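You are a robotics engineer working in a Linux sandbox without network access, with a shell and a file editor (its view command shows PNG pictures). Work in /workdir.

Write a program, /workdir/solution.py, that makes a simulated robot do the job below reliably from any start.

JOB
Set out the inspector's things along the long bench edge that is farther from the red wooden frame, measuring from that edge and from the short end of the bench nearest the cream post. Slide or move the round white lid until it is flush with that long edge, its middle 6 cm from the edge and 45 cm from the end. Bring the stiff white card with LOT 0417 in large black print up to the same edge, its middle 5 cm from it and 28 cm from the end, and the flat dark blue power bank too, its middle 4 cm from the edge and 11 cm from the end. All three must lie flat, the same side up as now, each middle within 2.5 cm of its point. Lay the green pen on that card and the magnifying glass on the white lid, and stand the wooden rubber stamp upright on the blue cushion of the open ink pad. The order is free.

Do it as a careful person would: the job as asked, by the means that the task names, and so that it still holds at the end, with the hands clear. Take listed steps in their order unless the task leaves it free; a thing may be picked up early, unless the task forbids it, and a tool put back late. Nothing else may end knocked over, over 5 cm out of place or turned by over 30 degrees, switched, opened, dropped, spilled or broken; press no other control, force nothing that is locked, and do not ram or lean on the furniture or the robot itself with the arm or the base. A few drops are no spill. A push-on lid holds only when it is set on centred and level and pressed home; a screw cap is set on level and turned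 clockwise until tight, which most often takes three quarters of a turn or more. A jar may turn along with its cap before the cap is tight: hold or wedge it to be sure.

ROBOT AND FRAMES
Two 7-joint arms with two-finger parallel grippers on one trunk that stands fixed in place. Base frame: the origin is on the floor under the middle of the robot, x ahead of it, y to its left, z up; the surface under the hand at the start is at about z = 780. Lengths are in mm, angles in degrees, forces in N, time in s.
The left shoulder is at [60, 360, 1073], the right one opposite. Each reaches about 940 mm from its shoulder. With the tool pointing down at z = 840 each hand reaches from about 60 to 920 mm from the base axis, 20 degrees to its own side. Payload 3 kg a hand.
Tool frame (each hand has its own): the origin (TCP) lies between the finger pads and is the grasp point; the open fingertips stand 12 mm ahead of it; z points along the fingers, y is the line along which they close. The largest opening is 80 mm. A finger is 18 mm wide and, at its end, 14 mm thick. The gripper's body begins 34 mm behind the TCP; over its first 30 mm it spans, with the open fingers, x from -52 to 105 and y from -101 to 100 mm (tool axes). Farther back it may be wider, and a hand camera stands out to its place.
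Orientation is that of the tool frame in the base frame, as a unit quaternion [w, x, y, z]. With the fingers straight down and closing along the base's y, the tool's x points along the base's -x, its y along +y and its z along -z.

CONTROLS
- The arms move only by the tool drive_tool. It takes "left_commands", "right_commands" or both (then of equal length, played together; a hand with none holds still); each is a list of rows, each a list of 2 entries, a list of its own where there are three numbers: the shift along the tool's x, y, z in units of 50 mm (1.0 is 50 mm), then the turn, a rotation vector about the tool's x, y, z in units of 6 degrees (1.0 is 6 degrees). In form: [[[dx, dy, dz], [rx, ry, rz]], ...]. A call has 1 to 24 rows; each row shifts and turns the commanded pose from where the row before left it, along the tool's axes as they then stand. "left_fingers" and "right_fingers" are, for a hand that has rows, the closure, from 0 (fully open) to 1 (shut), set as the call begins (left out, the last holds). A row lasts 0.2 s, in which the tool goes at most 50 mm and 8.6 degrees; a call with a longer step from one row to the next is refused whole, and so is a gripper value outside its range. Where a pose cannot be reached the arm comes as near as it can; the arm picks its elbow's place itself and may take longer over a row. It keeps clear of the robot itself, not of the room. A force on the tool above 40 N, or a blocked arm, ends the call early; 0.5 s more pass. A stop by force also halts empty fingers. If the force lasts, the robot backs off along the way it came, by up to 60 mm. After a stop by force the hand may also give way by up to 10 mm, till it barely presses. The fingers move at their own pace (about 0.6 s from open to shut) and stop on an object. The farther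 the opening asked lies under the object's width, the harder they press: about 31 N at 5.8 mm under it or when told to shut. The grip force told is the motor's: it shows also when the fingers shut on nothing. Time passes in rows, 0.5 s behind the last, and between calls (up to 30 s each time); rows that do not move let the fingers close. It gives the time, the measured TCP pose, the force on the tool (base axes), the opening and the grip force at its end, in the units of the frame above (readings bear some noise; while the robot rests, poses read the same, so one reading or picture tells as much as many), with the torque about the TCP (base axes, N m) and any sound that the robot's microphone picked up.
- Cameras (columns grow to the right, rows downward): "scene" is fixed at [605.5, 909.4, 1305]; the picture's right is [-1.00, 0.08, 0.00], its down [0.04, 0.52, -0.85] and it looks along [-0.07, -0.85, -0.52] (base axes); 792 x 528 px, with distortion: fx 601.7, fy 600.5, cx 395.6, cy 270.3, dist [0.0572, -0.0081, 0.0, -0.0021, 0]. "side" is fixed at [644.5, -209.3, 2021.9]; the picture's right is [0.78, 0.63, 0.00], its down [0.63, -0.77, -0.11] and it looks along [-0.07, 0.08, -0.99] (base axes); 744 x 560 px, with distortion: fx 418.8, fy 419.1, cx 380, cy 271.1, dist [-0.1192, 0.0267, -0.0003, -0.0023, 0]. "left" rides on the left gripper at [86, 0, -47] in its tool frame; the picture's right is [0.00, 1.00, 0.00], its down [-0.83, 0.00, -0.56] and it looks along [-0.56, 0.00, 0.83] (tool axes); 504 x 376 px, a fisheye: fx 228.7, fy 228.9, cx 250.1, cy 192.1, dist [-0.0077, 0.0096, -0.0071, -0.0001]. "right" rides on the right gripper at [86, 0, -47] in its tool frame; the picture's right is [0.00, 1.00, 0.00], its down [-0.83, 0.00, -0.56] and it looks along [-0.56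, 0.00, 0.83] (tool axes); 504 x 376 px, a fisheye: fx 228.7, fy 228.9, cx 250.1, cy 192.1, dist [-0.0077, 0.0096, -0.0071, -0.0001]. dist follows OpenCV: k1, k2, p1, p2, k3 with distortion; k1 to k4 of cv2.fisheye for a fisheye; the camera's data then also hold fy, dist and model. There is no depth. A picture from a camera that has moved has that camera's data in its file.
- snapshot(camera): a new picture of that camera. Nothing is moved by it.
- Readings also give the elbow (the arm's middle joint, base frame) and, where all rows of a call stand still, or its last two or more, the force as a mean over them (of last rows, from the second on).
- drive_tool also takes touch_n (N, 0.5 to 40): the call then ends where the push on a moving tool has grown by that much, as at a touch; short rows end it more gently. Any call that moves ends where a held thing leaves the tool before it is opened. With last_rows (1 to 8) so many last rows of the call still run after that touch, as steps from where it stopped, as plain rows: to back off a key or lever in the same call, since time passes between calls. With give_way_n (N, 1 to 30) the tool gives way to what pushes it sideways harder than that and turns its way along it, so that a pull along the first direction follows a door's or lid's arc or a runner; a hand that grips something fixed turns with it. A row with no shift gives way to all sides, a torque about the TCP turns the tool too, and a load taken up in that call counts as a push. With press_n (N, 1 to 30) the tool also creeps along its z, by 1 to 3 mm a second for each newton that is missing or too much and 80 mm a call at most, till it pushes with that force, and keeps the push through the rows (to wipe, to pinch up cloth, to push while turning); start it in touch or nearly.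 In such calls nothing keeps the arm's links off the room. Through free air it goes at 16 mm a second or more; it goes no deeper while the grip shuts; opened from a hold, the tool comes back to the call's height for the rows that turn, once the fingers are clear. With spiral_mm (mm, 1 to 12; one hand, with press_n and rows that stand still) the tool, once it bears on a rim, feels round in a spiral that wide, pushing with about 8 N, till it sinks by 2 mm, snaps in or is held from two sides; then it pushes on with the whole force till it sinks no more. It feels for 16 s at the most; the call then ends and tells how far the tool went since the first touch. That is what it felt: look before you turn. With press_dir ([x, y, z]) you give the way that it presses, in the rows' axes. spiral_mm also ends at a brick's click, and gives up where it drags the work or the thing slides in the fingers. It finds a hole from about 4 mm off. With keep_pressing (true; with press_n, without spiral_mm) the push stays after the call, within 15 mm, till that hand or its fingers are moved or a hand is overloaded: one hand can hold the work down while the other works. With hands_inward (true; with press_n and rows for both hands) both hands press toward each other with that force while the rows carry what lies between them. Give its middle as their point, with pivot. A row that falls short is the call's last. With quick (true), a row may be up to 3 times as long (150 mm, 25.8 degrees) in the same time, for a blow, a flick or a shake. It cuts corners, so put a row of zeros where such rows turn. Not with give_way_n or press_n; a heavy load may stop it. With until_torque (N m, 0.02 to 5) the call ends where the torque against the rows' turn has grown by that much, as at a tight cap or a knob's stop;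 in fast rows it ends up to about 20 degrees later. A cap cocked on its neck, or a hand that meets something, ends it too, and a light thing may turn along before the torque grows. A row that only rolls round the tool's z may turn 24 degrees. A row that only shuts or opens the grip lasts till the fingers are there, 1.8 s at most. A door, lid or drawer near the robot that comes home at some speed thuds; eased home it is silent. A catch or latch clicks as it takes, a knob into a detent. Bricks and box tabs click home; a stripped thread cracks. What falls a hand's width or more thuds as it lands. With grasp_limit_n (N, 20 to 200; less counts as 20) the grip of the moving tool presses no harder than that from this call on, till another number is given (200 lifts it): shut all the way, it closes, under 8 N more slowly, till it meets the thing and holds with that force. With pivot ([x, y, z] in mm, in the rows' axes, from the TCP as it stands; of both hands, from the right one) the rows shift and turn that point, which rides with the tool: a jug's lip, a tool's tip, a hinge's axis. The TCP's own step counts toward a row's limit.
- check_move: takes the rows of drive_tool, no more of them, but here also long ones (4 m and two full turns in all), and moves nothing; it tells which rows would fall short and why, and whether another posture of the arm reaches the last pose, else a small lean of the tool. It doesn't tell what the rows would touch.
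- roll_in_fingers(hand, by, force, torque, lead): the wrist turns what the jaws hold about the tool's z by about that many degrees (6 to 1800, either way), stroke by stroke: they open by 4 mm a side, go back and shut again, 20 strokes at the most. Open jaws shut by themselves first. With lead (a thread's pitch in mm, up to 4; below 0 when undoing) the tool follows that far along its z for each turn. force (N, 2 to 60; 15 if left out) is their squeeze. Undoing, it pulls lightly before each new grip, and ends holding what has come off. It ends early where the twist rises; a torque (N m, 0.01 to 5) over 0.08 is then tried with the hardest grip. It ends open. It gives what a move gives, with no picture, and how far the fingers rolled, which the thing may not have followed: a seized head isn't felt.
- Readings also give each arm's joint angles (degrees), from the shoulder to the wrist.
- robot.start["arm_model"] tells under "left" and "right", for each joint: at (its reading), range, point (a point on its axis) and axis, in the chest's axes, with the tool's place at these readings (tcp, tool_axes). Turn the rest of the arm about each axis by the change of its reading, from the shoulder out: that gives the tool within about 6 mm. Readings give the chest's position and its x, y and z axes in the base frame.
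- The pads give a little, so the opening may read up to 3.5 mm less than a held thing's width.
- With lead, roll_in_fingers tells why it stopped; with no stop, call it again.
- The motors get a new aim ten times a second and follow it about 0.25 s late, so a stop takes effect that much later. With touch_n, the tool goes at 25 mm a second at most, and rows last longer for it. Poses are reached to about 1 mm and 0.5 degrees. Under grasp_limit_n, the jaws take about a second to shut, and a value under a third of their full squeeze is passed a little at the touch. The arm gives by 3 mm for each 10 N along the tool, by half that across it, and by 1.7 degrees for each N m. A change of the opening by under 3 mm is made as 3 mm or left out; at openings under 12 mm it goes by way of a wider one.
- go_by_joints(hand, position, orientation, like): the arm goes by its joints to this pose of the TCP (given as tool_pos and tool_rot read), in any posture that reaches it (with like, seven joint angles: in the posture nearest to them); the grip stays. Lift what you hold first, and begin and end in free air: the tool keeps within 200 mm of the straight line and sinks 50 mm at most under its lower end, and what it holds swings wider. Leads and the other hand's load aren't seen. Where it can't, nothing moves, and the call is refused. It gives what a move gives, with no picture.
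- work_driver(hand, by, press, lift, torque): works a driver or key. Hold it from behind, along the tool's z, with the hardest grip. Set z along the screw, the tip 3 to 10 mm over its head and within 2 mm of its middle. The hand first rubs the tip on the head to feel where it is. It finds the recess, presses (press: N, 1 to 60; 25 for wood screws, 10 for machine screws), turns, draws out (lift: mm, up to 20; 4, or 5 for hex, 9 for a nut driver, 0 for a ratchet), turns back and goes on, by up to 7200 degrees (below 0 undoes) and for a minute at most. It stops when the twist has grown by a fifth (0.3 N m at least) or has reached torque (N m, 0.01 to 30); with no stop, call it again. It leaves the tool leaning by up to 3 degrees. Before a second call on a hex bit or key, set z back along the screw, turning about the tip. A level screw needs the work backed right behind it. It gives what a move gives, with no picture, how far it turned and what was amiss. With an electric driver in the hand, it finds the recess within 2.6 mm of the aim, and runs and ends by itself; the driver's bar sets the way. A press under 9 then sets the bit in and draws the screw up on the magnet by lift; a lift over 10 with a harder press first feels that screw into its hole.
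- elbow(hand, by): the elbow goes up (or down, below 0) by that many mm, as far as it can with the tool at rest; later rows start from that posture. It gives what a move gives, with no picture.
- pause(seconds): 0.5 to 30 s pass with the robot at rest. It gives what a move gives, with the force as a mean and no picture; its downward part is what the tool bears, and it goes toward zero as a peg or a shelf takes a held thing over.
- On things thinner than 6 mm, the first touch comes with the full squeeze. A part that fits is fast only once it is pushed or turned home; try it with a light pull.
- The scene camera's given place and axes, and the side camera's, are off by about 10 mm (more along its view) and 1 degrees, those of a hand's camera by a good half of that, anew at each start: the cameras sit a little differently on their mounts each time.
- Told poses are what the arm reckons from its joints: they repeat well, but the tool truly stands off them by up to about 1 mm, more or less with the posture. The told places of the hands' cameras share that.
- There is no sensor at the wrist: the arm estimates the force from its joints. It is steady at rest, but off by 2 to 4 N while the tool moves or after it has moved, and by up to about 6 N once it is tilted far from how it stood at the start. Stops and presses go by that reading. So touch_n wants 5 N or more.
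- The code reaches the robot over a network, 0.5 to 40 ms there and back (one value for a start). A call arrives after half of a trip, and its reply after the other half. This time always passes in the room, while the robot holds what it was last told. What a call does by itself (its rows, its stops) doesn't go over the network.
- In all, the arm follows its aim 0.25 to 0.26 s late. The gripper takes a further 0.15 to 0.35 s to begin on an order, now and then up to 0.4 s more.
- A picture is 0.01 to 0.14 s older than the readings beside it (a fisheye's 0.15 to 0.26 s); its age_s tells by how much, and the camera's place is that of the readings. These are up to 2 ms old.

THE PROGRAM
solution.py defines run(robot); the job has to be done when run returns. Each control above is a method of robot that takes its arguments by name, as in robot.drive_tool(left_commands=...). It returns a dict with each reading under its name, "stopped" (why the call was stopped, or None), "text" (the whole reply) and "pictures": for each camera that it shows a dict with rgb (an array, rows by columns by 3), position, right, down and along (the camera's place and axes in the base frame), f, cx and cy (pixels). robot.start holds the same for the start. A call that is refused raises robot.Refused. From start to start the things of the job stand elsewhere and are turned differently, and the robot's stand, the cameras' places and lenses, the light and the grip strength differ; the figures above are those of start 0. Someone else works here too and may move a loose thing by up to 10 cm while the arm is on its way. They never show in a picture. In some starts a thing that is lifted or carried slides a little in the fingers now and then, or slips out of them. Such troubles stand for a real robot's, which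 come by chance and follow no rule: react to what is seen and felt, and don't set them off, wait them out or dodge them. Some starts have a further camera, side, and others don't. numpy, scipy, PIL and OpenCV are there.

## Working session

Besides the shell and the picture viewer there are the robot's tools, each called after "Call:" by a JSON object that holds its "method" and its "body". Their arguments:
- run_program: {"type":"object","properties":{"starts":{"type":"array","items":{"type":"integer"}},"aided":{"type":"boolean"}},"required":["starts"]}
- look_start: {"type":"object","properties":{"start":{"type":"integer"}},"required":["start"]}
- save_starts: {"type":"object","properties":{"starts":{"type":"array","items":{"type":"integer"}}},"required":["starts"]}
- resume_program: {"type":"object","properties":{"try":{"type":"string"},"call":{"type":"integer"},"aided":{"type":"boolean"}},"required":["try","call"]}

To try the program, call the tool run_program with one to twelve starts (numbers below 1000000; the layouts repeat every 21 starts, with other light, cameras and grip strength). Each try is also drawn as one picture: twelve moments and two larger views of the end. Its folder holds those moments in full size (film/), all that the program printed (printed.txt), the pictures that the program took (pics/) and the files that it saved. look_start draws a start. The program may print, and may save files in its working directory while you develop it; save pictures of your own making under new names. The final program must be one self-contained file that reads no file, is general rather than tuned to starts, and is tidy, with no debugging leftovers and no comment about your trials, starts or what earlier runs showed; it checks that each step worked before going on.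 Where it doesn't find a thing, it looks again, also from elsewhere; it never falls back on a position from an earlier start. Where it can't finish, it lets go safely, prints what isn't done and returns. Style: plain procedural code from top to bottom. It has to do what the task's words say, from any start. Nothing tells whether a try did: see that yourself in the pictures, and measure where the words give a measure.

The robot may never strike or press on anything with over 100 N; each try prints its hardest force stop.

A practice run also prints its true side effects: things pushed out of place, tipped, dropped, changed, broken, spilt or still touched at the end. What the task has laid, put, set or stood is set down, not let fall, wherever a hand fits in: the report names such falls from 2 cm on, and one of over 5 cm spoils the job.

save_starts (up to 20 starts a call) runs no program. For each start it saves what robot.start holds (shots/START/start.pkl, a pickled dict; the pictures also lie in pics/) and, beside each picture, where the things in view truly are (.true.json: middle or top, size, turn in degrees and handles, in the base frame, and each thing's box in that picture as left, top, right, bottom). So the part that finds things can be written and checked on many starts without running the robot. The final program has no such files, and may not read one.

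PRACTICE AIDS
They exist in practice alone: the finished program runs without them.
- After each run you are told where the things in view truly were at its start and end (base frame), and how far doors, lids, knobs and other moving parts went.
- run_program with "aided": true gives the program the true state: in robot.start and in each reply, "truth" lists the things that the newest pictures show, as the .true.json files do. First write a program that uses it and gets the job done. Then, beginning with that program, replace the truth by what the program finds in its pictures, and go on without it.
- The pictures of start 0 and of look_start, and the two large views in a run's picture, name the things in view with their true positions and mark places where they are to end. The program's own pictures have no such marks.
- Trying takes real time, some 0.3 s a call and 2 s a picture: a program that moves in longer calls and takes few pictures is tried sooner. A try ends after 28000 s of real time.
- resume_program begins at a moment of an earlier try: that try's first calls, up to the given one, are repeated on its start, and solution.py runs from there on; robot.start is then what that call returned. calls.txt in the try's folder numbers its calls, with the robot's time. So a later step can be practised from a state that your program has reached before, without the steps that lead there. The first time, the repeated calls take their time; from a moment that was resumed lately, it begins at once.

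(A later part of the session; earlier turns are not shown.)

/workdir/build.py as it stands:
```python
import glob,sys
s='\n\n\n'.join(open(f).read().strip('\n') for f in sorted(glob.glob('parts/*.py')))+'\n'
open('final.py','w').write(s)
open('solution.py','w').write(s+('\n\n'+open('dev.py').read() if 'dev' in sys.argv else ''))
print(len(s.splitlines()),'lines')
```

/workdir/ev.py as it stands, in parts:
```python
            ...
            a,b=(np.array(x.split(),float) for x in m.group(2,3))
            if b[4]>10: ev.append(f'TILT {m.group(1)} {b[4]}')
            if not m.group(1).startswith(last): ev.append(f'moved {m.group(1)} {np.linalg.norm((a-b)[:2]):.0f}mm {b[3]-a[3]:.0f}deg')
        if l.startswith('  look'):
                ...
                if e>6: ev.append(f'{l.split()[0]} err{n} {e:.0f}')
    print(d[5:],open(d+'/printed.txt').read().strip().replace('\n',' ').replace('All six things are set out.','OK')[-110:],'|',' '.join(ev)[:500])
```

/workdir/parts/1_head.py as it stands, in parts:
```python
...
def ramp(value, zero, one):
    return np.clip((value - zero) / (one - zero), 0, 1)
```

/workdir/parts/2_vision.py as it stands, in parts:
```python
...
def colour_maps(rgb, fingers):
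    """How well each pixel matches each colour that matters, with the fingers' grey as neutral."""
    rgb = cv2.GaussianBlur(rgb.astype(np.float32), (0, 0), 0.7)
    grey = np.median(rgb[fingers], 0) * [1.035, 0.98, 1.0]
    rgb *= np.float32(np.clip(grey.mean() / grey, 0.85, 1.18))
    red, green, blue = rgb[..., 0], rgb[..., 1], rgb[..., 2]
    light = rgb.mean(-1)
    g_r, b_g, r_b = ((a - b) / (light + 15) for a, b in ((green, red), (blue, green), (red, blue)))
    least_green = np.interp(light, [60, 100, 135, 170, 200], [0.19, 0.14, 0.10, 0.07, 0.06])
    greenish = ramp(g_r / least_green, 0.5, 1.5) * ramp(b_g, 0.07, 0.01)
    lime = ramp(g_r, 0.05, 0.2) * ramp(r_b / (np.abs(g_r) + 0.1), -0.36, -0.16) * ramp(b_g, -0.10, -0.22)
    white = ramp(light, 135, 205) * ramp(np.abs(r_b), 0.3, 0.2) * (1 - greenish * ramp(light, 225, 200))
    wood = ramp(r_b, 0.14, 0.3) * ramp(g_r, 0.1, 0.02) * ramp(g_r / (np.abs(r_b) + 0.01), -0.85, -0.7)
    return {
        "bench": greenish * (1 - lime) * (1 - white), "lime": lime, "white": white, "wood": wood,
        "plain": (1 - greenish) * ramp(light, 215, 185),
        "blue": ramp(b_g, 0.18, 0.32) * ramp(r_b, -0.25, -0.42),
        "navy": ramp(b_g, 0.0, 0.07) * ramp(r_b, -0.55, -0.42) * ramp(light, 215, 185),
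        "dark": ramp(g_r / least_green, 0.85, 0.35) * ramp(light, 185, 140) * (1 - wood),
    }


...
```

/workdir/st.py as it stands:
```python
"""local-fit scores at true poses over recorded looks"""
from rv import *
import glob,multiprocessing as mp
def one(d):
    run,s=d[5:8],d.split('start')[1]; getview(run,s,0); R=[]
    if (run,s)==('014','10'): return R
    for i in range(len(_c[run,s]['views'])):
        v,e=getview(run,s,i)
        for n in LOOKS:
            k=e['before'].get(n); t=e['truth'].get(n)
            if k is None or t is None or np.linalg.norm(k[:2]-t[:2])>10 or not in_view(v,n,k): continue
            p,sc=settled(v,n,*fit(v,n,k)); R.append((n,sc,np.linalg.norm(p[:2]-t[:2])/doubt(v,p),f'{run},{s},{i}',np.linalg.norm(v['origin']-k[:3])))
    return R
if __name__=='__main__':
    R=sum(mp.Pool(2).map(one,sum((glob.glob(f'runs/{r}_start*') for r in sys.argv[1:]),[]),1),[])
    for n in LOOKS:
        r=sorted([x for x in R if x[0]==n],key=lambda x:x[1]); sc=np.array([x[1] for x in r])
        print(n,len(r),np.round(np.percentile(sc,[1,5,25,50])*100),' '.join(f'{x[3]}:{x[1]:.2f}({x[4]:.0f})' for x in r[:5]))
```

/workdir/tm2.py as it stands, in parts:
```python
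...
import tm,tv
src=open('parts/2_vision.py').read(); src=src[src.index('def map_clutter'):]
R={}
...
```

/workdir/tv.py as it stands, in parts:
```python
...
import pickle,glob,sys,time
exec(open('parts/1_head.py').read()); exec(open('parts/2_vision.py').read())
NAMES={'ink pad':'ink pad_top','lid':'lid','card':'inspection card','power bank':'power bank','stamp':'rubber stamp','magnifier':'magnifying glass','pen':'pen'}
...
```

```bash
cd /workdir && sed -i 's/^from rv import \*/from rv import *\nfrom rv import _c/' st.py && time python3 st.py 013 014
```

```text
ink pad 160 [76. 82. 88. 91.] 013,7,1:0.73(240) 014,21,1:0.75(292) 013,1,1:0.77(273) 013,7,17:0.77(313) 013,7,2:0.77(262)
lid 211 [74. 81. 91. 96.] 014,15,18:0.60(194) 013,5,17:0.73(354) 014,23,8:0.74(187) 013,2,8:0.75(195) 014,4,20:0.75(350)
card 197 [79. 87. 92. 95.] 013,14,17:0.64(195) 014,39,19:0.77(278) 013,7,17:0.79(279) 014,23,19:0.80(174) 014,4,13:0.80(200)
power bank 102 [70. 75. 81. 87.] 014,8,7:0.65(198) 013,7,9:0.70(195) 013,7,7:0.73(195) 013,19,1:0.74(307) 013,19,8:0.75(198)
stamp 115 [64. 76. 86. 89.] 013,14,18:0.59(250) 013,14,19:0.63(303) 014,20,10:0.65(189) 013,16,16:0.68(157) 013,14,11:0.73(345)
magnifier 136 [66. 68. 75. 82.] 013,1,15:0.66(180) 013,1,14:0.66(179) 014,23,8:0.66(175) 014,39,20:0.66(343) 013,1,13:0.66(177)
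pen 174 [77. 78. 84. 88.] 013,3,12:0.75(214) 014,26,3:0.77(286) 014,21,10:0.77(203) 013,5,3:0.78(293) 013,11,4:0.78(254)
real	1m2.903s
user	1m57.725s
sys	0m0.952s
```

```bash
cd /workdir && python3 - <<'EOF'
def sub(f,a,b):
    s=open(f).read(); assert s.count(a)==1,(f,a,s.count(a)); open(f,'w').write(s.replace(a,b))
H,V,T,P,M=['parts/'+x for x in('1_head.py','2_vision.py','3_track.py','4_plan.py','5_move.py')]
sub(V,'''    white = ramp(light, 135, 205) * ramp''','''    peak = np.clip(np.percentile(light, 99.5), 185, 235)
    white = ramp(light / peak, 0.57, 0.85) * ramp''')
EOF
python3 build.py; python3 st.py 013 014 | sed -n 2,3p; python3 rv.py 014,15,18,lid 013,14,17,card 013,14,18,stamp 014,20,10,stamp 014,8,7,bank 013,1,15,mag 014,23,8,lid 013,16,16,stamp
```

```text
1067 lines
lid 211 [79. 84. 92. 96.] 013,5,17:0.74(354) 014,4,20:0.77(350) 013,2,8:0.78(195) 014,17,20:0.81(340) 014,39,20:0.81(355)
card 197 [86. 89. 93. 96.] 014,39,19:0.83(278) 013,14,18:0.84(383) 013,7,17:0.86(279) 014,4,13:0.87(200) 013,1,22:0.87(256)
```

View /workdir/m.png

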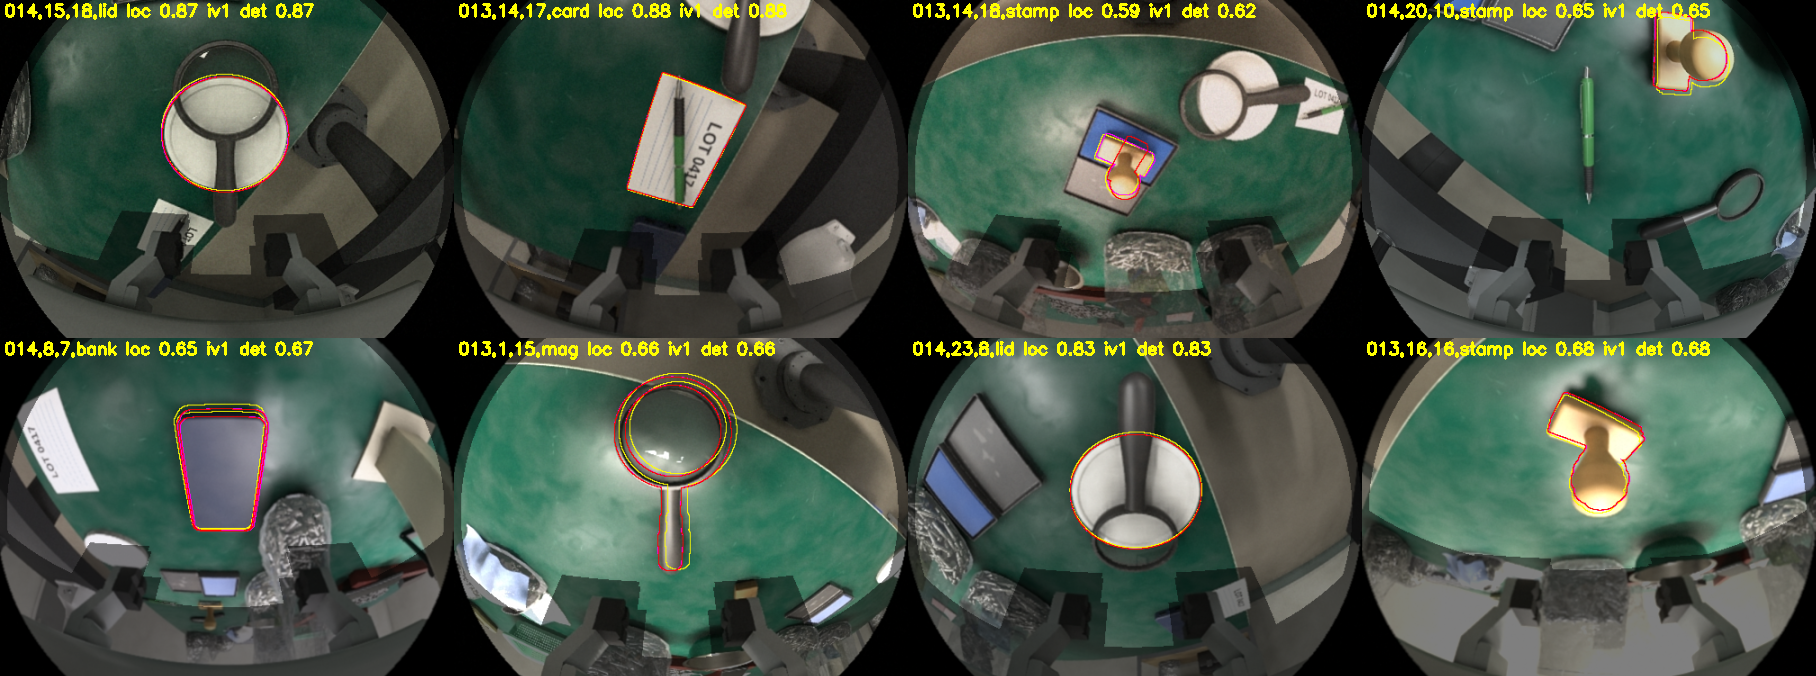

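```bash
cd /workdir && python3 build.py dev; grep -n -B7 -A6 "^    56 " runs/014_start8/dev.txt | cut -c1-200
```

```text
1067 lines
55-  look#4 card [ 59.9 250.7] z0 y91 e[-0.1 -0.9]
56-PLAN power bank left m17.1 c7.6 from [218.2 230.2] [ 15.  -89.7   0. ] to [ 40. 100.] [ 15. -90.   0.] spot [ 40. 100.] 90 ('route', [], 45) 0.1s
57-    53 t142 l n16 {'left_fingers': 0.0} [618.5 319.2 905.1] F [-0.7 -0.6 -0.7] gap 80.0 q7 -87.4  
58-  look#5 power bank [218.5 231.2] z0 y90 e[ 0.5 -0.5]
59-PLAN power bank left m17.1 c6.1 from [218.5 231.2] [ 15. -90.   0.] to [ 40. 100.] [ 15. -90.   0.] spot [ 40. 100.] 90 ('route', [], 45) 0.1s
60-    55 t144 l n3 {'left_fingers': 0.0} [618.9 317.6 904.9] F [-0.4  1.3 -1.2] gap 80.0 q7 -87.4  
61-      TRUE power bank [618. 319. 787.  90.   0.] -> [642. 250. 787.  91.   0.]
62:    56 t148 l n6 {'touch_n': 9} [618.2 319.2 806.5] F [-0.9  3.  -0.6] gap 80.0 q7 -89.7 TOUCH 
63-    57 t150 l n7  [617.6 319.3 904.9] F [-2.3  0.3 -1.7] gap 80.0 q7 -87.8  
64-    58 t152 l n3  [618.5 318.8 904.7] F [-1.8  1.4 -1.5] gap 80.0 q7 -87.7  
65-  look#6 power bank [242.5 295.1] z0 y91 e[0.4 4.6]
66-PLAN power bank left m17.1 c13.6 from [242.1 265.1] [ 16.8 -89.4 -14. ] to [40. 70.] [ 16.8 -90.  -14. ] spot [ 40. 100.] 90 ('route', [], 47) 0.1s
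67-    60 t153 l n5 {'left_fingers': 0.0} [642.6 284.3 905.6] F [ 0.   0.9 -0.3] gap 80.0 q7 -100.1  
68-  look#7 power bank [244.4 298.9] z0 y90 e[2.3 0.7]
```

Call:
{"method": "run_program", "body": {"starts": [10,15,40,41,42,43,44,45,46,47,48,49], "aided": true}}

```text
start 10: the program ran to its end; ended at 363 s after 163 calls; force stops 1, the hardest at 40 N; side effects: none; picture: runs/018_start10/film.png
truly, at the start (base frame, mm): lid middle [550.0, 40.0, 785.0], turned 90.0 degrees; bare bench strip top [480.0, -170.0, 780.0], turned 90.0 degrees; inspection card middle [431.0, 376.0, 780.0], turned 90.0 degrees; power bank middle [564.0, 389.0, 787.0], turned 90.0 degrees; pen middle [418.0, -203.0, 785.0], turned 8.0 degrees; magnifying glass middle [551.0, -474.0, 789.0], turned -162.0 degrees; rubber stamp middle [604.0, -238.0, 819.0], turned 116.0 degrees; ink pad top [586.0, -110.0, 794.0], turned 90.0 degrees; ink pad middle [550.0, -110.0, 788.0], turned 90.0 degrees; green-slip bag middle [685.0, -103.0, 895.0], turned 90.0 degrees; steel bowl middle [730.0, -310.0, 809.0], turned 90.0 degrees; rejected pin middle [716.0, -310.0, 788.0], turned 84.0 degrees; blue-slip bag middle [685.0, 61.0, 910.0], turned 90.0 degrees; rejected pin middle [730.0, -308.0, 788.0], turned -85.0 degrees; rejected pin middle [744.0, -313.0, 788.0], turned 98.0 degrees; black desk fan plug middle [844.0, 205.0, 915.0], turned 90.0 degrees
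truly, at the end (base frame, mm): lid middle [414.0, -1.0, 785.0], turned 91.0 degrees; bare bench strip top [480.0, -170.0, 780.0], turned 90.0 degrees; inspection card middle [402.0, 171.0, 780.0], turned 90.0 degrees; power bank middle [391.0, 340.0, 787.0], turned 90.0 degrees; pen middle [403.0, 166.0, 786.0], turned 89.0 degrees; magnifying glass middle [418.0, 4.0, 798.0], turned -120.0 degrees; rubber stamp middle [582.0, -108.0, 833.0], turned 93.0 degrees; ink pad top [586.0, -110.0, 794.0], turned 90.0 degrees; stud bag middle [467.0, -947.0, 880.0], turned 90.0 degrees
All six things are set out.
calls 163 time 363.0 tries [5, 2, 5, 2, 2, 2] searches 0

start 15: the program ran to its end; ended at 325 s after 144 calls; force stops 0; side effects: none; picture: runs/018_start15/film.png
truly, at the start (base frame, mm): lid middle [750.0, 90.0, 785.0], turned 90.0 degrees; bare bench strip top [680.0, -120.0, 780.0], turned 90.0 degrees; inspection card middle [660.0, 348.0, 780.0], turned 90.0 degrees; power bank middle [788.0, 382.0, 787.0], turned 90.0 degrees; pen middle [601.0, -142.0, 785.0], turned -126.0 degrees; magnifying glass middle [636.0, -359.0, 789.0], turned -78.0 degrees; rubber stamp middle [799.0, -297.0, 819.0], turned -175.0 degrees; ink pad top [758.0, -139.0, 794.0], turned 25.0 degrees; ink pad middle [743.0, -106.0, 788.0], turned 25.0 degrees; green-slip bag middle [885.0, -52.0, 895.0], turned 90.0 degrees; blue-slip bag middle [885.0, 112.0, 910.0], turned 90.0 degrees
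truly, at the end (base frame, mm): lid middle [612.0, 50.0, 785.0], turned 92.0 degrees; bare bench strip top [680.0, -120.0, 780.0], turned 90.0 degrees; inspection card middle [600.0, 216.0, 780.0], turned 90.0 degrees; power bank middle [591.0, 398.0, 787.0], turned 90.0 degrees; pen middle [598.0, 219.0, 786.0], turned -90.0 degrees; magnifying glass middle [608.0, 57.0, 798.0], turned -60.0 degrees; rubber stamp middle [756.0, -141.0, 833.0], turned -155.0 degrees; ink pad top [758.0, -139.0, 794.0], turned 25.0 degrees
truly, parts that move: fan rotor turns from 0 (shut) to 360 (open) degrees: -0 at the start, -0 to -0 on the way, -0 at the end
All six things are set out.
calls 144 time 324.9 tries [4, 2, 4, 2, 2, 2] searches 0

start 40: the program ran to its end; ended at 330 s after 143 calls; force stops 0; side effects: none; picture: runs/018_start40/film.png
truly, at the start (base frame, mm): lid middle [750.0, 90.0, 785.0], turned 90.0 degrees; bare bench strip top [680.0, -120.0, 780.0], turned 90.0 degrees; inspection card middle [610.0, 325.0, 780.0], turned 90.0 degrees; power bank middle [777.0, 252.0, 787.0], turned 90.0 degrees; pen middle [747.0, -162.0, 785.0], turned 12.0 degrees; magnifying glass middle [635.0, -382.0, 789.0], turned 145.0 degrees; rubber stamp middle [630.0, -136.0, 819.0], turned 94.0 degrees; ink pad top [786.0, -60.0, 794.0], turned 90.0 degrees; blue-slip bag middle [885.0, 112.0, 910.0], turned 90.0 degrees; ink pad middle [750.0, -60.0, 788.0], turned 90.0 degrees; green-slip bag middle [885.0, -52.0, 895.0], turned 90.0 degrees
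truly, at the end (base frame, mm): lid middle [613.0, 52.0, 785.0], turned 93.0 degrees; bare bench strip top [680.0, -120.0, 780.0], turned 90.0 degrees; inspection card middle [602.0, 224.0, 780.0], turned 90.0 degrees; power bank middle [591.0, 391.0, 787.0], turned 90.0 degrees; pen middle [601.0, 218.0, 786.0], turned 90.0 degrees; magnifying glass middle [611.0, 41.0, 798.0], turned 75.0 degrees; rubber stamp middle [782.0, -60.0, 833.0], turned 97.0 degrees; ink pad top [786.0, -60.0, 794.0], turned 90.0 degrees
truly, parts that move: fan rotor turns from 0 (shut) to 360 (open) degrees: -0 at the start, -0 to -0 on the way, -0 at the end
All six things are set out.
calls 143 time 329.7 tries [5, 2, 2, 2, 2, 2] searches 0

start 41: the program ran to its end; ended at 354 s after 160 calls; force stops 0; side effects: none; picture: runs/018_start41/film.png
truly, at the start (base frame, mm): lid middle [600.0, 90.0, 785.0], turned 90.0 degrees; bare bench strip top [530.0, -120.0, 780.0], turned 90.0 degrees; inspection card middle [536.0, 226.0, 780.0], turned 90.0 degrees; power bank middle [582.0, 432.0, 787.0], turned 90.0 degrees; pen middle [509.0, -230.0, 785.0], turned -134.0 degrees; magnifying glass middle [559.0, -400.0, 789.0], turned -22.0 degrees; rubber stamp middle [620.0, -214.0, 819.0], turned -133.0 degrees; ink pad top [574.0, -35.0, 794.0], turned -164.0 degrees; green-slip bag middle [735.0, -53.0, 895.0], turned 90.0 degrees; blue-slip bag middle [735.0, 111.0, 910.0], turned 90.0 degrees; steel bowl middle [780.0, -260.0, 809.0], turned 90.0 degrees; rejected pin middle [766.0, -260.0, 788.0], turned 84.0 degrees; rejected pin middle [780.0, -258.0, 788.0], turned -85.0 degrees; ink pad middle [584.0, -70.0, 788.0], turned -164.0 degrees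; rejected pin middle [794.0, -263.0, 788.0], turned 98.0 degrees; large pin bag middle [824.0, -459.0, 910.0], turned 90.0 degrees
truly, at the end (base frame, mm): lid middle [465.0, 51.0, 785.0], turned 91.0 degrees; bare bench strip top [530.0, -120.0, 780.0], turned 90.0 degrees; inspection card middle [451.0, 219.0, 780.0], turned 90.0 degrees; power bank middle [441.0, 392.0, 787.0], turned 90.0 degrees; pen middle [451.0, 221.0, 786.0], turned -90.0 degrees; magnifying glass middle [460.0, 44.0, 798.0], turned 60.0 degrees; rubber stamp middle [571.0, -34.0, 833.0], turned -160.0 degrees; ink pad top [574.0, -35.0, 794.0], turned -164.0 degrees; stud bag middle [517.0, -897.0, 880.0], turned 90.0 degrees
All six things are set out.
calls 160 time 354.4 tries [5, 2, 4, 2, 2, 2] searches 0

start 42: the program ran to its end; ended at 305 s after 133 calls; force stops 0; side effects: none; picture: runs/018_start42/film.png
truly, at the start (base frame, mm): lid middle [750.0, 90.0, 785.0], turned 90.0 degrees; bare bench strip top [680.0, -120.0, 780.0], turned 90.0 degrees; inspection card middle [650.0, 262.0, 780.0], turned 90.0 degrees; power bank middle [792.0, 408.0, 787.0], turned 90.0 degrees; pen middle [605.0, -119.0, 785.0], turned -107.0 degrees; magnifying glass middle [644.0, -377.0, 789.0], turned 65.0 degrees; rubber stamp middle [780.0, -305.0, 819.0], turned -44.0 degrees; ink pad top [786.0, -60.0, 794.0], turned 90.0 degrees; blue-slip bag middle [885.0, 112.0, 910.0], turned 90.0 degrees; ink pad middle [750.0, -60.0, 788.0], turned 90.0 degrees; green-slip bag middle [885.0, -52.0, 895.0], turned 90.0 degrees; rejected pin middle [916.0, -260.0, 788.0], turned 84.0 degrees; steel bowl middle [930.0, -260.0, 809.0], turned 90.0 degrees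; rejected pin middle [930.0, -258.0, 788.0], turned -85.0 degrees; rejected pin middle [944.0, -263.0, 788.0], turned 98.0 degrees
truly, at the end (base frame, mm): lid middle [613.0, 53.0, 785.0], turned 93.0 degrees; bare bench strip top [680.0, -120.0, 780.0], turned 90.0 degrees; inspection card middle [601.0, 218.0, 780.0], turned 91.0 degrees; power bank middle [590.0, 400.0, 787.0], turned 90.0 degrees; pen middle [601.0, 221.0, 786.0], turned -89.0 degrees; magnifying glass middle [608.0, 46.0, 798.0], turned 60.0 degrees; rubber stamp middle [779.0, -58.0, 833.0], turned -90.0 degrees; ink pad top [786.0, -60.0, 794.0], turned 90.0 degrees
truly, parts that move: fan rotor turns from 0 (shut) to 360 (open) degrees: -0 at the start, -0 to -0 on the way, -0 at the end
All six things are set out.
calls 133 time 304.6 tries [4, 2, 2, 2, 2, 2] searches 0

start 43: the program ran to its end; ended at 340 s after 153 calls; force stops 0; side effects: none; picture: runs/018_start43/film.png
truly, at the start (base frame, mm): lid middle [500.0, 90.0, 785.0], turned 90.0 degrees; bare bench strip top [430.0, -120.0, 780.0], turned 90.0 degrees; inspection card middle [406.0, 334.0, 780.0], turned 90.0 degrees; power bank middle [531.0, 325.0, 787.0], turned 90.0 degrees; pen middle [363.0, -109.0, 785.0], turned 60.0 degrees; magnifying glass middle [373.0, -472.0, 789.0], turned -158.0 degrees; rubber stamp middle [495.0, -321.0, 819.0], turned -148.0 degrees; ink pad top [515.0, -70.0, 794.0], turned 170.0 degrees; green-slip bag middle [635.0, -53.0, 895.0], turned 90.0 degrees; ink pad middle [509.0, -106.0, 788.0], turned 170.0 degrees; steel bowl middle [680.0, -260.0, 809.0], turned 90.0 degrees; rejected pin middle [666.0, -260.0, 788.0], turned 84.0 degrees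; rejected pin middle [680.0, -258.0, 788.0], turned -85.0 degrees; blue-slip bag middle [635.0, 111.0, 910.0], turned 90.0 degrees; rejected pin middle [694.0, -263.0, 788.0], turned 98.0 degrees; black desk fan plug middle [794.0, 255.0, 915.0], turned 90.0 degrees
truly, at the end (base frame, mm): lid middle [361.0, 48.0, 785.0], turned 90.0 degrees; bare bench strip top [430.0, -120.0, 780.0], turned 90.0 degrees; inspection card middle [350.0, 219.0, 780.0], turned 91.0 degrees; power bank middle [340.0, 387.0, 787.0], turned 90.0 degrees; pen middle [351.0, 220.0, 786.0], turned 90.0 degrees; magnifying glass middle [362.0, 56.0, 798.0], turned -105.0 degrees; rubber stamp middle [514.0, -69.0, 833.0], turned 172.0 degrees; ink pad top [515.0, -70.0, 794.0], turned 170.0 degrees; stud bag middle [417.0, -897.0, 880.0], turned 90.0 degrees; collar bag middle [617.0, -699.0, 815.0], turned 90.0 degrees; blue rag middle [629.0, -721.0, 813.0], its own corners [[692.0, -817.0, 783.0], [717.0, -658.0, 781.0], [580.0, -631.0, 796.0], [542.0, -778.0, 782.0]], 68% lying open; white rag middle [689.0, -633.0, 796.0], its own corners [[765.0, -576.0, 781.0], [764.0, -577.0, 783.0], [604.0, -609.0, 815.0], [601.0, -610.0, 807.0]], 39% lying open; large pin bag middle [724.0, -459.0, 910.0], turned 90.0 degrees
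All six things are set out.
calls 153 time 339.6 tries [5, 2, 4, 2, 2, 2] searches 0

start 44: the program ran to its end; ended at 382 s after 175 calls; force stops 0; side effects: none; picture: runs/018_start44/film.png
truly, at the start (base frame, mm): lid middle [750.0, 90.0, 785.0], turned 90.0 degrees; bare bench strip top [680.0, -120.0, 780.0], turned 90.0 degrees; inspection card middle [579.0, 317.0, 780.0], turned 90.0 degrees; power bank middle [666.0, 329.0, 787.0], turned 90.0 degrees; pen middle [701.0, -177.0, 785.0], turned -21.0 degrees; magnifying glass middle [661.0, -404.0, 789.0], turned 19.0 degrees; rubber stamp middle [754.0, -266.0, 819.0], turned 179.0 degrees; ink pad top [786.0, -60.0, 794.0], turned 90.0 degrees; ink pad middle [750.0, -60.0, 788.0], turned 90.0 degrees; green-slip bag middle [885.0, -53.0, 895.0], turned 90.0 degrees; blue-slip bag middle [885.0, 111.0, 910.0], turned 90.0 degrees
truly, at the end (base frame, mm): lid middle [611.0, 52.0, 785.0], turned 88.0 degrees; bare bench strip top [680.0, -120.0, 780.0], turned 90.0 degrees; inspection card middle [601.0, 219.0, 780.0], turned 91.0 degrees; power bank middle [591.0, 388.0, 787.0], turned 89.0 degrees; pen middle [601.0, 216.0, 786.0], turned 89.0 degrees; magnifying glass middle [608.0, 44.0, 798.0], turned 60.0 degrees; rubber stamp middle [783.0, -60.0, 833.0], turned 91.0 degrees; ink pad top [786.0, -60.0, 794.0], turned 90.0 degrees
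All six things are set out.
calls 175 time 381.8 tries [4, 4, 4, 3, 2, 2] searches 0

start 45: the program ran to its end; ended at 413 s after 180 calls; force stops 0; side effects: none; picture: runs/018_start45/film.png
truly, at the start (base frame, mm): lid middle [600.0, 40.0, 785.0], turned 90.0 degrees; bare bench strip top [530.0, -170.0, 780.0], turned 90.0 degrees; inspection card middle [627.0, 320.0, 780.0], turned 90.0 degrees; power bank middle [542.0, 341.0, 787.0], turned 90.0 degrees; pen middle [555.0, -263.0, 785.0], turned 109.0 degrees; magnifying glass middle [580.0, -529.0, 789.0], turned 148.0 degrees; rubber stamp middle [490.0, -299.0, 819.0], turned -83.0 degrees; ink pad top [636.0, -110.0, 794.0], turned 90.0 degrees; green-slip bag middle [735.0, -102.0, 895.0], turned 90.0 degrees; blue-slip bag middle [735.0, 62.0, 910.0], turned 90.0 degrees; ink pad middle [600.0, -110.0, 788.0], turned 90.0 degrees; steel bowl middle [780.0, -310.0, 809.0], turned 90.0 degrees; rejected pin middle [766.0, -310.0, 788.0], turned 84.0 degrees; rejected pin middle [780.0, -308.0, 788.0], turned -85.0 degrees; black desk fan plug middle [894.0, 205.0, 915.0], turned 90.0 degrees; rejected pin middle [794.0, -313.0, 788.0], turned 98.0 degrees
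truly, at the end (base frame, mm): lid middle [463.0, -1.0, 785.0], turned 91.0 degrees; bare bench strip top [530.0, -170.0, 780.0], turned 90.0 degrees; inspection card middle [451.0, 168.0, 780.0], turned 91.0 degrees; power bank middle [441.0, 337.0, 787.0], turned 90.0 degrees; pen middle [453.0, 170.0, 786.0], turned 91.0 degrees; magnifying glass middle [464.0, 7.0, 798.0], turned -104.0 degrees; rubber stamp middle [632.0, -112.0, 833.0], turned -90.0 degrees; ink pad top [636.0, -110.0, 794.0], turned 90.0 degrees
truly, parts that move: fan rotor turns from 0 (shut) to 360 (open) degrees: -0 at the start, -0 to -0 on the way, -0 at the end
All six things are set out.
calls 180 time 412.9 tries [6, 2, 5, 2, 2, 2] searches 0

start 46: the program ran to its end; ended at 393 s after 181 calls; force stops 0; side effects: none; picture: runs/018_start46/film.png
truly, at the start (base frame, mm): lid middle [650.0, 90.0, 785.0], turned 90.0 degrees; bare bench strip top [580.0, -120.0, 780.0], turned 90.0 degrees; inspection card middle [677.0, 227.0, 780.0], turned 90.0 degrees; power bank middle [708.0, 375.0, 787.0], turned 90.0 degrees; pen middle [521.0, -114.0, 785.0], turned 115.0 degrees; magnifying glass middle [603.0, -470.0, 789.0], turned 90.0 degrees; rubber stamp middle [680.0, -246.0, 819.0], turned 126.0 degrees; ink pad top [648.0, -135.0, 794.0], turned -7.0 degrees; ink pad middle [652.0, -99.0, 788.0], turned -7.0 degrees; green-slip bag middle [785.0, -52.0, 895.0], turned 90.0 degrees; steel bowl middle [830.0, -260.0, 809.0], turned 90.0 degrees; rejected pin middle [816.0, -260.0, 788.0], turned 84.0 degrees; rejected pin middle [830.0, -258.0, 788.0], turned -85.0 degrees; blue-slip bag middle [785.0, 112.0, 910.0], turned 90.0 degrees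; rejected pin middle [844.0, -263.0, 788.0], turned 98.0 degrees; large pin bag middle [875.0, -458.0, 910.0], turned 90.0 degrees
truly, at the end (base frame, mm): lid middle [512.0, 50.0, 785.0], turned 92.0 degrees; bare bench strip top [580.0, -120.0, 780.0], turned 90.0 degrees; inspection card middle [502.0, 220.0, 780.0], turned 89.0 degrees; power bank middle [490.0, 390.0, 787.0], turned 90.0 degrees; pen middle [500.0, 221.0, 786.0], turned 89.0 degrees; magnifying glass middle [509.0, 41.0, 798.0], turned 75.0 degrees; rubber stamp middle [648.0, -135.0, 833.0], turned 174.0 degrees; ink pad top [648.0, -135.0, 794.0], turned -7.0 degrees; stud bag middle [568.0, -897.0, 880.0], turned 90.0 degrees
truly, parts that move: fan rotor turns from 0 (shut) to 360 (open) degrees: -0 at the start, -0 to -0 on the way, -0 at the end
All six things are set out.
calls 181 time 393.1 tries [5, 4, 5, 2, 2, 2] searches 0

start 47: the program ran to its end; ended at 369 s after 161 calls; force stops 0; side effects: none; picture: runs/018_start47/film.png
truly, at the start (base frame, mm): lid middle [550.0, 40.0, 785.0], turned 90.0 degrees; bare bench strip top [480.0, -170.0, 780.0], turned 90.0 degrees; inspection card middle [448.0, 325.0, 780.0], turned 90.0 degrees; power bank middle [526.0, 385.0, 787.0], turned 90.0 degrees; pen middle [418.0, -210.0, 785.0], turned -177.0 degrees; magnifying glass middle [453.0, -388.0, 789.0], turned 132.0 degrees; rubber stamp middle [607.0, -299.0, 819.0], turned -107.0 degrees; ink pad top [586.0, -110.0, 794.0], turned 90.0 degrees; ink pad middle [550.0, -110.0, 788.0], turned 90.0 degrees; green-slip bag middle [685.0, -102.0, 895.0], turned 90.0 degrees; blue-slip bag middle [685.0, 62.0, 910.0], turned 90.0 degrees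; steel bowl middle [730.0, -310.0, 809.0], turned 90.0 degrees; rejected pin middle [716.0, -310.0, 788.0], turned 84.0 degrees; rejected pin middle [730.0, -308.0, 788.0], turned -85.0 degrees; rejected pin middle [744.0, -313.0, 788.0], turned 98.0 degrees; black desk fan plug middle [844.0, 205.0, 915.0], turned 90.0 degrees
truly, at the end (base frame, mm): lid middle [411.0, 0.0, 785.0], turned 90.0 degrees; bare bench strip top [480.0, -170.0, 780.0], turned 90.0 degrees; inspection card middle [399.0, 170.0, 780.0], turned 91.0 degrees; power bank middle [389.0, 341.0, 787.0], turned 90.0 degrees; pen middle [400.0, 171.0, 786.0], turned 91.0 degrees; magnifying glass middle [408.0, -8.0, 798.0], turned 75.0 degrees; rubber stamp middle [580.0, -109.0, 833.0], turned -90.0 degrees; ink pad top [586.0, -110.0, 794.0], turned 90.0 degrees; stud bag middle [468.0, -947.0, 880.0], turned 90.0 degrees
All six things are set out.
calls 161 time 369.2 tries [5, 2, 5, 2, 2, 2] searches 0

start 48: the program ran to its end; ended at 414 s after 183 calls; force stops 0; side effects: none; picture: runs/018_start48/film.png
truly, at the start (base frame, mm): lid middle [600.0, 90.0, 785.0], turned 90.0 degrees; bare bench strip top [530.0, -120.0, 780.0], turned 90.0 degrees; inspection card middle [633.0, 357.0, 780.0], turned 90.0 degrees; power bank middle [518.0, 398.0, 787.0], turned 90.0 degrees; pen middle [474.0, -121.0, 785.0], turned 73.0 degrees; magnifying glass middle [483.0, -372.0, 789.0], turned 143.0 degrees; rubber stamp middle [585.0, -185.0, 819.0], turned -19.0 degrees; ink pad top [636.0, -60.0, 794.0], turned 90.0 degrees; ink pad middle [600.0, -60.0, 788.0], turned 90.0 degrees; green-slip bag middle [735.0, -52.0, 895.0], turned 90.0 degrees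; blue-slip bag middle [735.0, 112.0, 910.0], turned 90.0 degrees; rejected pin middle [766.0, -260.0, 788.0], turned 84.0 degrees; steel bowl middle [780.0, -260.0, 809.0], turned 90.0 degrees; rejected pin middle [780.0, -258.0, 788.0], turned -85.0 degrees; rejected pin middle [794.0, -263.0, 788.0], turned 98.0 degrees; black desk fan plug middle [894.0, 255.0, 915.0], turned 90.0 degrees
truly, at the end (base frame, mm): lid middle [464.0, 50.0, 785.0], turned 91.0 degrees; bare bench strip top [530.0, -120.0, 780.0], turned 90.0 degrees; inspection card middle [451.0, 217.0, 780.0], turned 90.0 degrees; power bank middle [441.0, 387.0, 787.0], turned 90.0 degrees; pen middle [453.0, 218.0, 786.0], turned 90.0 degrees; magnifying glass middle [468.0, 56.0, 798.0], turned -120.0 degrees; rubber stamp middle [634.0, -66.0, 833.0], turned 85.0 degrees; ink pad top [636.0, -60.0, 794.0], turned 90.0 degrees; stud bag middle [518.0, -897.0, 880.0], turned 90.0 degrees
truly, parts that move: fan rotor turns from 0 (shut) to 360 (open) degrees: -0 at the start, -0 to -0 on the way, -0 at the end
All six things are set out.
calls 183 time 414.3 tries [4, 2, 5, 2, 6, 2] searches 0

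start 49: the program ran to its end; ended at 324 s after 143 calls; force stops 0; side effects: none; picture: runs/018_start49/film.png
truly, at the start (base frame, mm): lid middle [550.0, 90.0, 785.0], turned 90.0 degrees; bare bench strip top [480.0, -120.0, 780.0], turned 90.0 degrees; inspection card middle [427.0, 337.0, 780.0], turned 90.0 degrees; power bank middle [574.0, 307.0, 787.0], turned 90.0 degrees; pen middle [402.0, -103.0, 785.0], turned -139.0 degrees; magnifying glass middle [435.0, -369.0, 789.0], turned -124.0 degrees; rubber stamp middle [565.0, -235.0, 819.0], turned -79.0 degrees; ink pad top [537.0, -21.0, 794.0], turned 177.0 degrees; green-slip bag middle [685.0, -53.0, 895.0], turned 90.0 degrees; steel bowl middle [730.0, -260.0, 809.0], turned 90.0 degrees; blue-slip bag middle [685.0, 111.0, 910.0], turned 90.0 degrees; rejected pin middle [716.0, -260.0, 788.0], turned 84.0 degrees; rejected pin middle [730.0, -258.0, 788.0], turned -85.0 degrees; ink pad middle [535.0, -57.0, 788.0], turned 177.0 degrees; rejected pin middle [744.0, -263.0, 788.0], turned 98.0 degrees; black phone middle [951.0, -84.0, 811.0], turned 29.0 degrees
truly, at the end (base frame, mm): lid middle [414.0, 51.0, 785.0], turned 91.0 degrees; bare bench strip top [480.0, -120.0, 780.0], turned 90.0 degrees; inspection card middle [400.0, 221.0, 780.0], turned 90.0 degrees; power bank middle [390.0, 389.0, 787.0], turned 90.0 degrees; pen middle [400.0, 222.0, 786.0], turned -89.0 degrees; magnifying glass middle [418.0, 58.0, 798.0], turned -120.0 degrees; rubber stamp middle [535.0, -18.0, 833.0], turned -4.0 degrees; ink pad top [537.0, -21.0, 794.0], turned 177.0 degrees; stud bag middle [467.0, -897.0, 880.0], turned 90.0 degrees; collar bag middle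 [667.0, -699.0, 815.0], turned 90.0 degrees; blue rag middle [679.0, -721.0, 813.0], its own corners [[742.0, -817.0, 783.0], [767.0, -658.0, 781.0], [630.0, -631.0, 796.0], [592.0, -778.0, 782.0]], 68% lying open
truly, parts that move: fan rotor turns from 0 (shut) to 360 (open) degrees: -0 at the start, -0 to -0 on the way, -0 at the end
All six things are set out.
calls 143 time 323.9 tries [4, 2, 4, 2, 2, 2] searches 0
```

```bash
cd /workdir && python3 - <<'EOF'
s=open('ev.py').read()
s=s.replace("if b[4]>10: ev","if b[4]>10 and m.group(1)!='pen': ev").replace("if not m.group(1).startswith(last): ev","if (not m.group(1).startswith(last) or ('gap 0.0' not in L[i+1] and 'touch_n' in L[i+1] and np.linalg.norm((a-b)[:2])>15 and 'fingers' in L[i-1])) : ev")
s=s.replace("print(d[5:],open(d+'/printed.txt').read().strip().replace('\\n',' ').replace('All six things are set out.','OK')[-110:]","print(d[14:],re.sub(r'calls \\d+ time|tries|searches 0',' ',open(d+'/printed.txt').read().strip().replace('\\n',' ').replace('All six things are set out.','OK'))[-110:]")
open('ev.py','w').write(s)
EOF
python3 ev.py 018 | cut -c1-300; grep -B4 -A3 "passed its limit" runs/018_start10/dev.txt | cut -c1-170; grep "PLAN mag\|TRUE mag\|SLIP\|STOP" runs/018_start48/dev.txt | cut -c1-170
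```

```text
10 OK   363.0   [5, 2, 5, 2, 2, 2]   | 67:card: stopped in row 13 (left hand): the force on the tool passed its limit at 40 N (the readin
15 OK   324.9   [4, 2, 4, 2, 2, 2]   | 
40 OK   329.7   [5, 2, 2, 2, 2, 2]   | 
41 OK   354.4   [5, 2, 4, 2, 2, 2]   | 
42 OK   304.6   [4, 2, 2, 2, 2, 2]   | 
43 OK   339.6   [5, 2, 4, 2, 2, 2]   | 
44 OK   381.8   [4, 4, 4, 3, 2, 2]   | 148:pen:SLIP
45 OK   412.9   [6, 2, 5, 2, 2, 2]   | 
46 OK   393.1   [5, 4, 5, 2, 2, 2]   | 68:power:SLIP
47 OK   369.2   [5, 2, 5, 2, 2, 2]   | look#5 err power bank 7
48 OK   414.3   [4, 2, 5, 2, 6, 2]   | moved magnifier 88mm -5deg 127:magnifier:early 139:magnifier:SLIP
49 OK   323.9   [4, 2, 4, 2, 2, 2]   | 
      TRUE card [431. 376. 780.  90.   0.] -> [446. 289. 780.  89.   0.]
    64 t162 l n5 {'touch_n': 9} [436.5 403.1 816.8] F [0.2 0.6 1.5] gap 0.0 q7 -8.9  
    65 t164 l n7 {'touch_n': 9} [436.9 402.8 799.8] F [0.1 1.6 2. ] gap 0.0 q7 -11.1  
    66 t166 l n10 {'touch_n': 5} [436.  402.5 792.5] F [-1.1  1.2  1.5] gap 0.0 q7 -11.4 TOUCH 
    67 t169 l n24  [433.6 382.5 792.9] F [ 0.5  1.  -0.8] gap 9.3 q7 -8.7 STOP stopped in row 13 (left hand): the force on the tool passed its limit at 40 N (the readings
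    68 t171 l n8  [433.3 382.6 905. ] F [0.5 0.9 0.7] gap 0.0 q7 -1.0  
    69 t173 l n5  [420.6 297.3 905.3] F [ 1.3  0.8 -0.2] gap 0.0 q7 10.1  
  look#6 card [ 96.8 159.5] z0 y89 e[ 1.7 -1. ]
PLAN magnifier right m16.0 c4.9 from [ 88.  875.7] [ 14.  -36.4   0. ] to [ 71.1 434.6] [23.5 59.9  0. ] spot [ 67.1 441.6] 240 ('route', [[65.0, 876.0], [65.0, 435.0]], 
PLAN magnifier right m16.0 c2.9 from [ 89. 876.] [ 14.  -36.7   0. ] to [ 71.1 434.6] [23.5 59.9  0. ] spot [ 67.1 441.6] 240 ('route', [[65.0, 876.0], [65.0, 435.0]], 44
      TRUE magnifier [ 483. -372.  789.  143.    0.] -> [ 533. -445.  789.  138.    0.]
PLAN magnifier right m16.9 c3.5 from [137.8 948.9] [ 14. -42.   0.] to [ 71.1 434.6] [23.5 59.9  0. ] spot [ 67.1 441.6] 240 ('route', [[65.0, 949.0], [65.0, 435.0]], 44)
PLAN magnifier right m16.9 c3.2 from [139.2 949.5] [ 14.  -42.7   0. ] to [ 71.1 434.6] [23.5 59.9  0. ] spot [ 67.1 441.6] 240 ('route', [[65.0, 950.0], [65.0, 435.0]], 
      TRUE magnifier [ 533. -445.  789.  138.    0.] -> [ 534. -445.  818.  137.    0.]
      TRUE magnifier [ 534. -445.  818.  137.    0.] -> [ 482. -454.  789.  133.    0.]
    139 t324 r n24  [ 466.  -441.6  824.2] F [-0.1 -0.4  1.6] gap 0.0 q7 25.0 STOP stopped in row 6 (right hand): the held thing left the tool; the commanded pose is now 
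PLAN magnifier right m16.2 c3.5 from [ 87.4 958.8] [ 14.  -47.3   0. ] to [ 71.1 434.6] [23.5 59.9  0. ] spot [ 67.1 441.6] 240 ('route', [[65.0, 959.0], [65.0, 435.0]], 
PLAN magnifier right m16.2 c3.2 from [ 87.8 958.9] [ 14.  -47.4   0. ] to [ 71.1 434.6] [23.5 59.9  0. ] spot [ 67.1 441.6] 240 ('route', [[65.0, 959.0], [65.0, 435.0]], 
      TRUE magnifier [ 482. -454.  789.  132.    0.] -> [ 482. -454.  820.  133.    1.]
      TRUE magnifier [ 482. -454.  820.  133.    1.] -> [ 457.  -81.  819. -148.    1.]
      TRUE magnifier [ 457.  -81.  819. -148.    1.] -> [ 466.   56.  818. -120.    1.]
      TRUE magnifier [ 466.   56.  818. -120.    1.] -> [ 467.   56.  806. -120.    1.]
      TRUE magnifier [ 467.   56.  806. -120.    1.] -> [ 468.   56.  798. -120.    1.]
```

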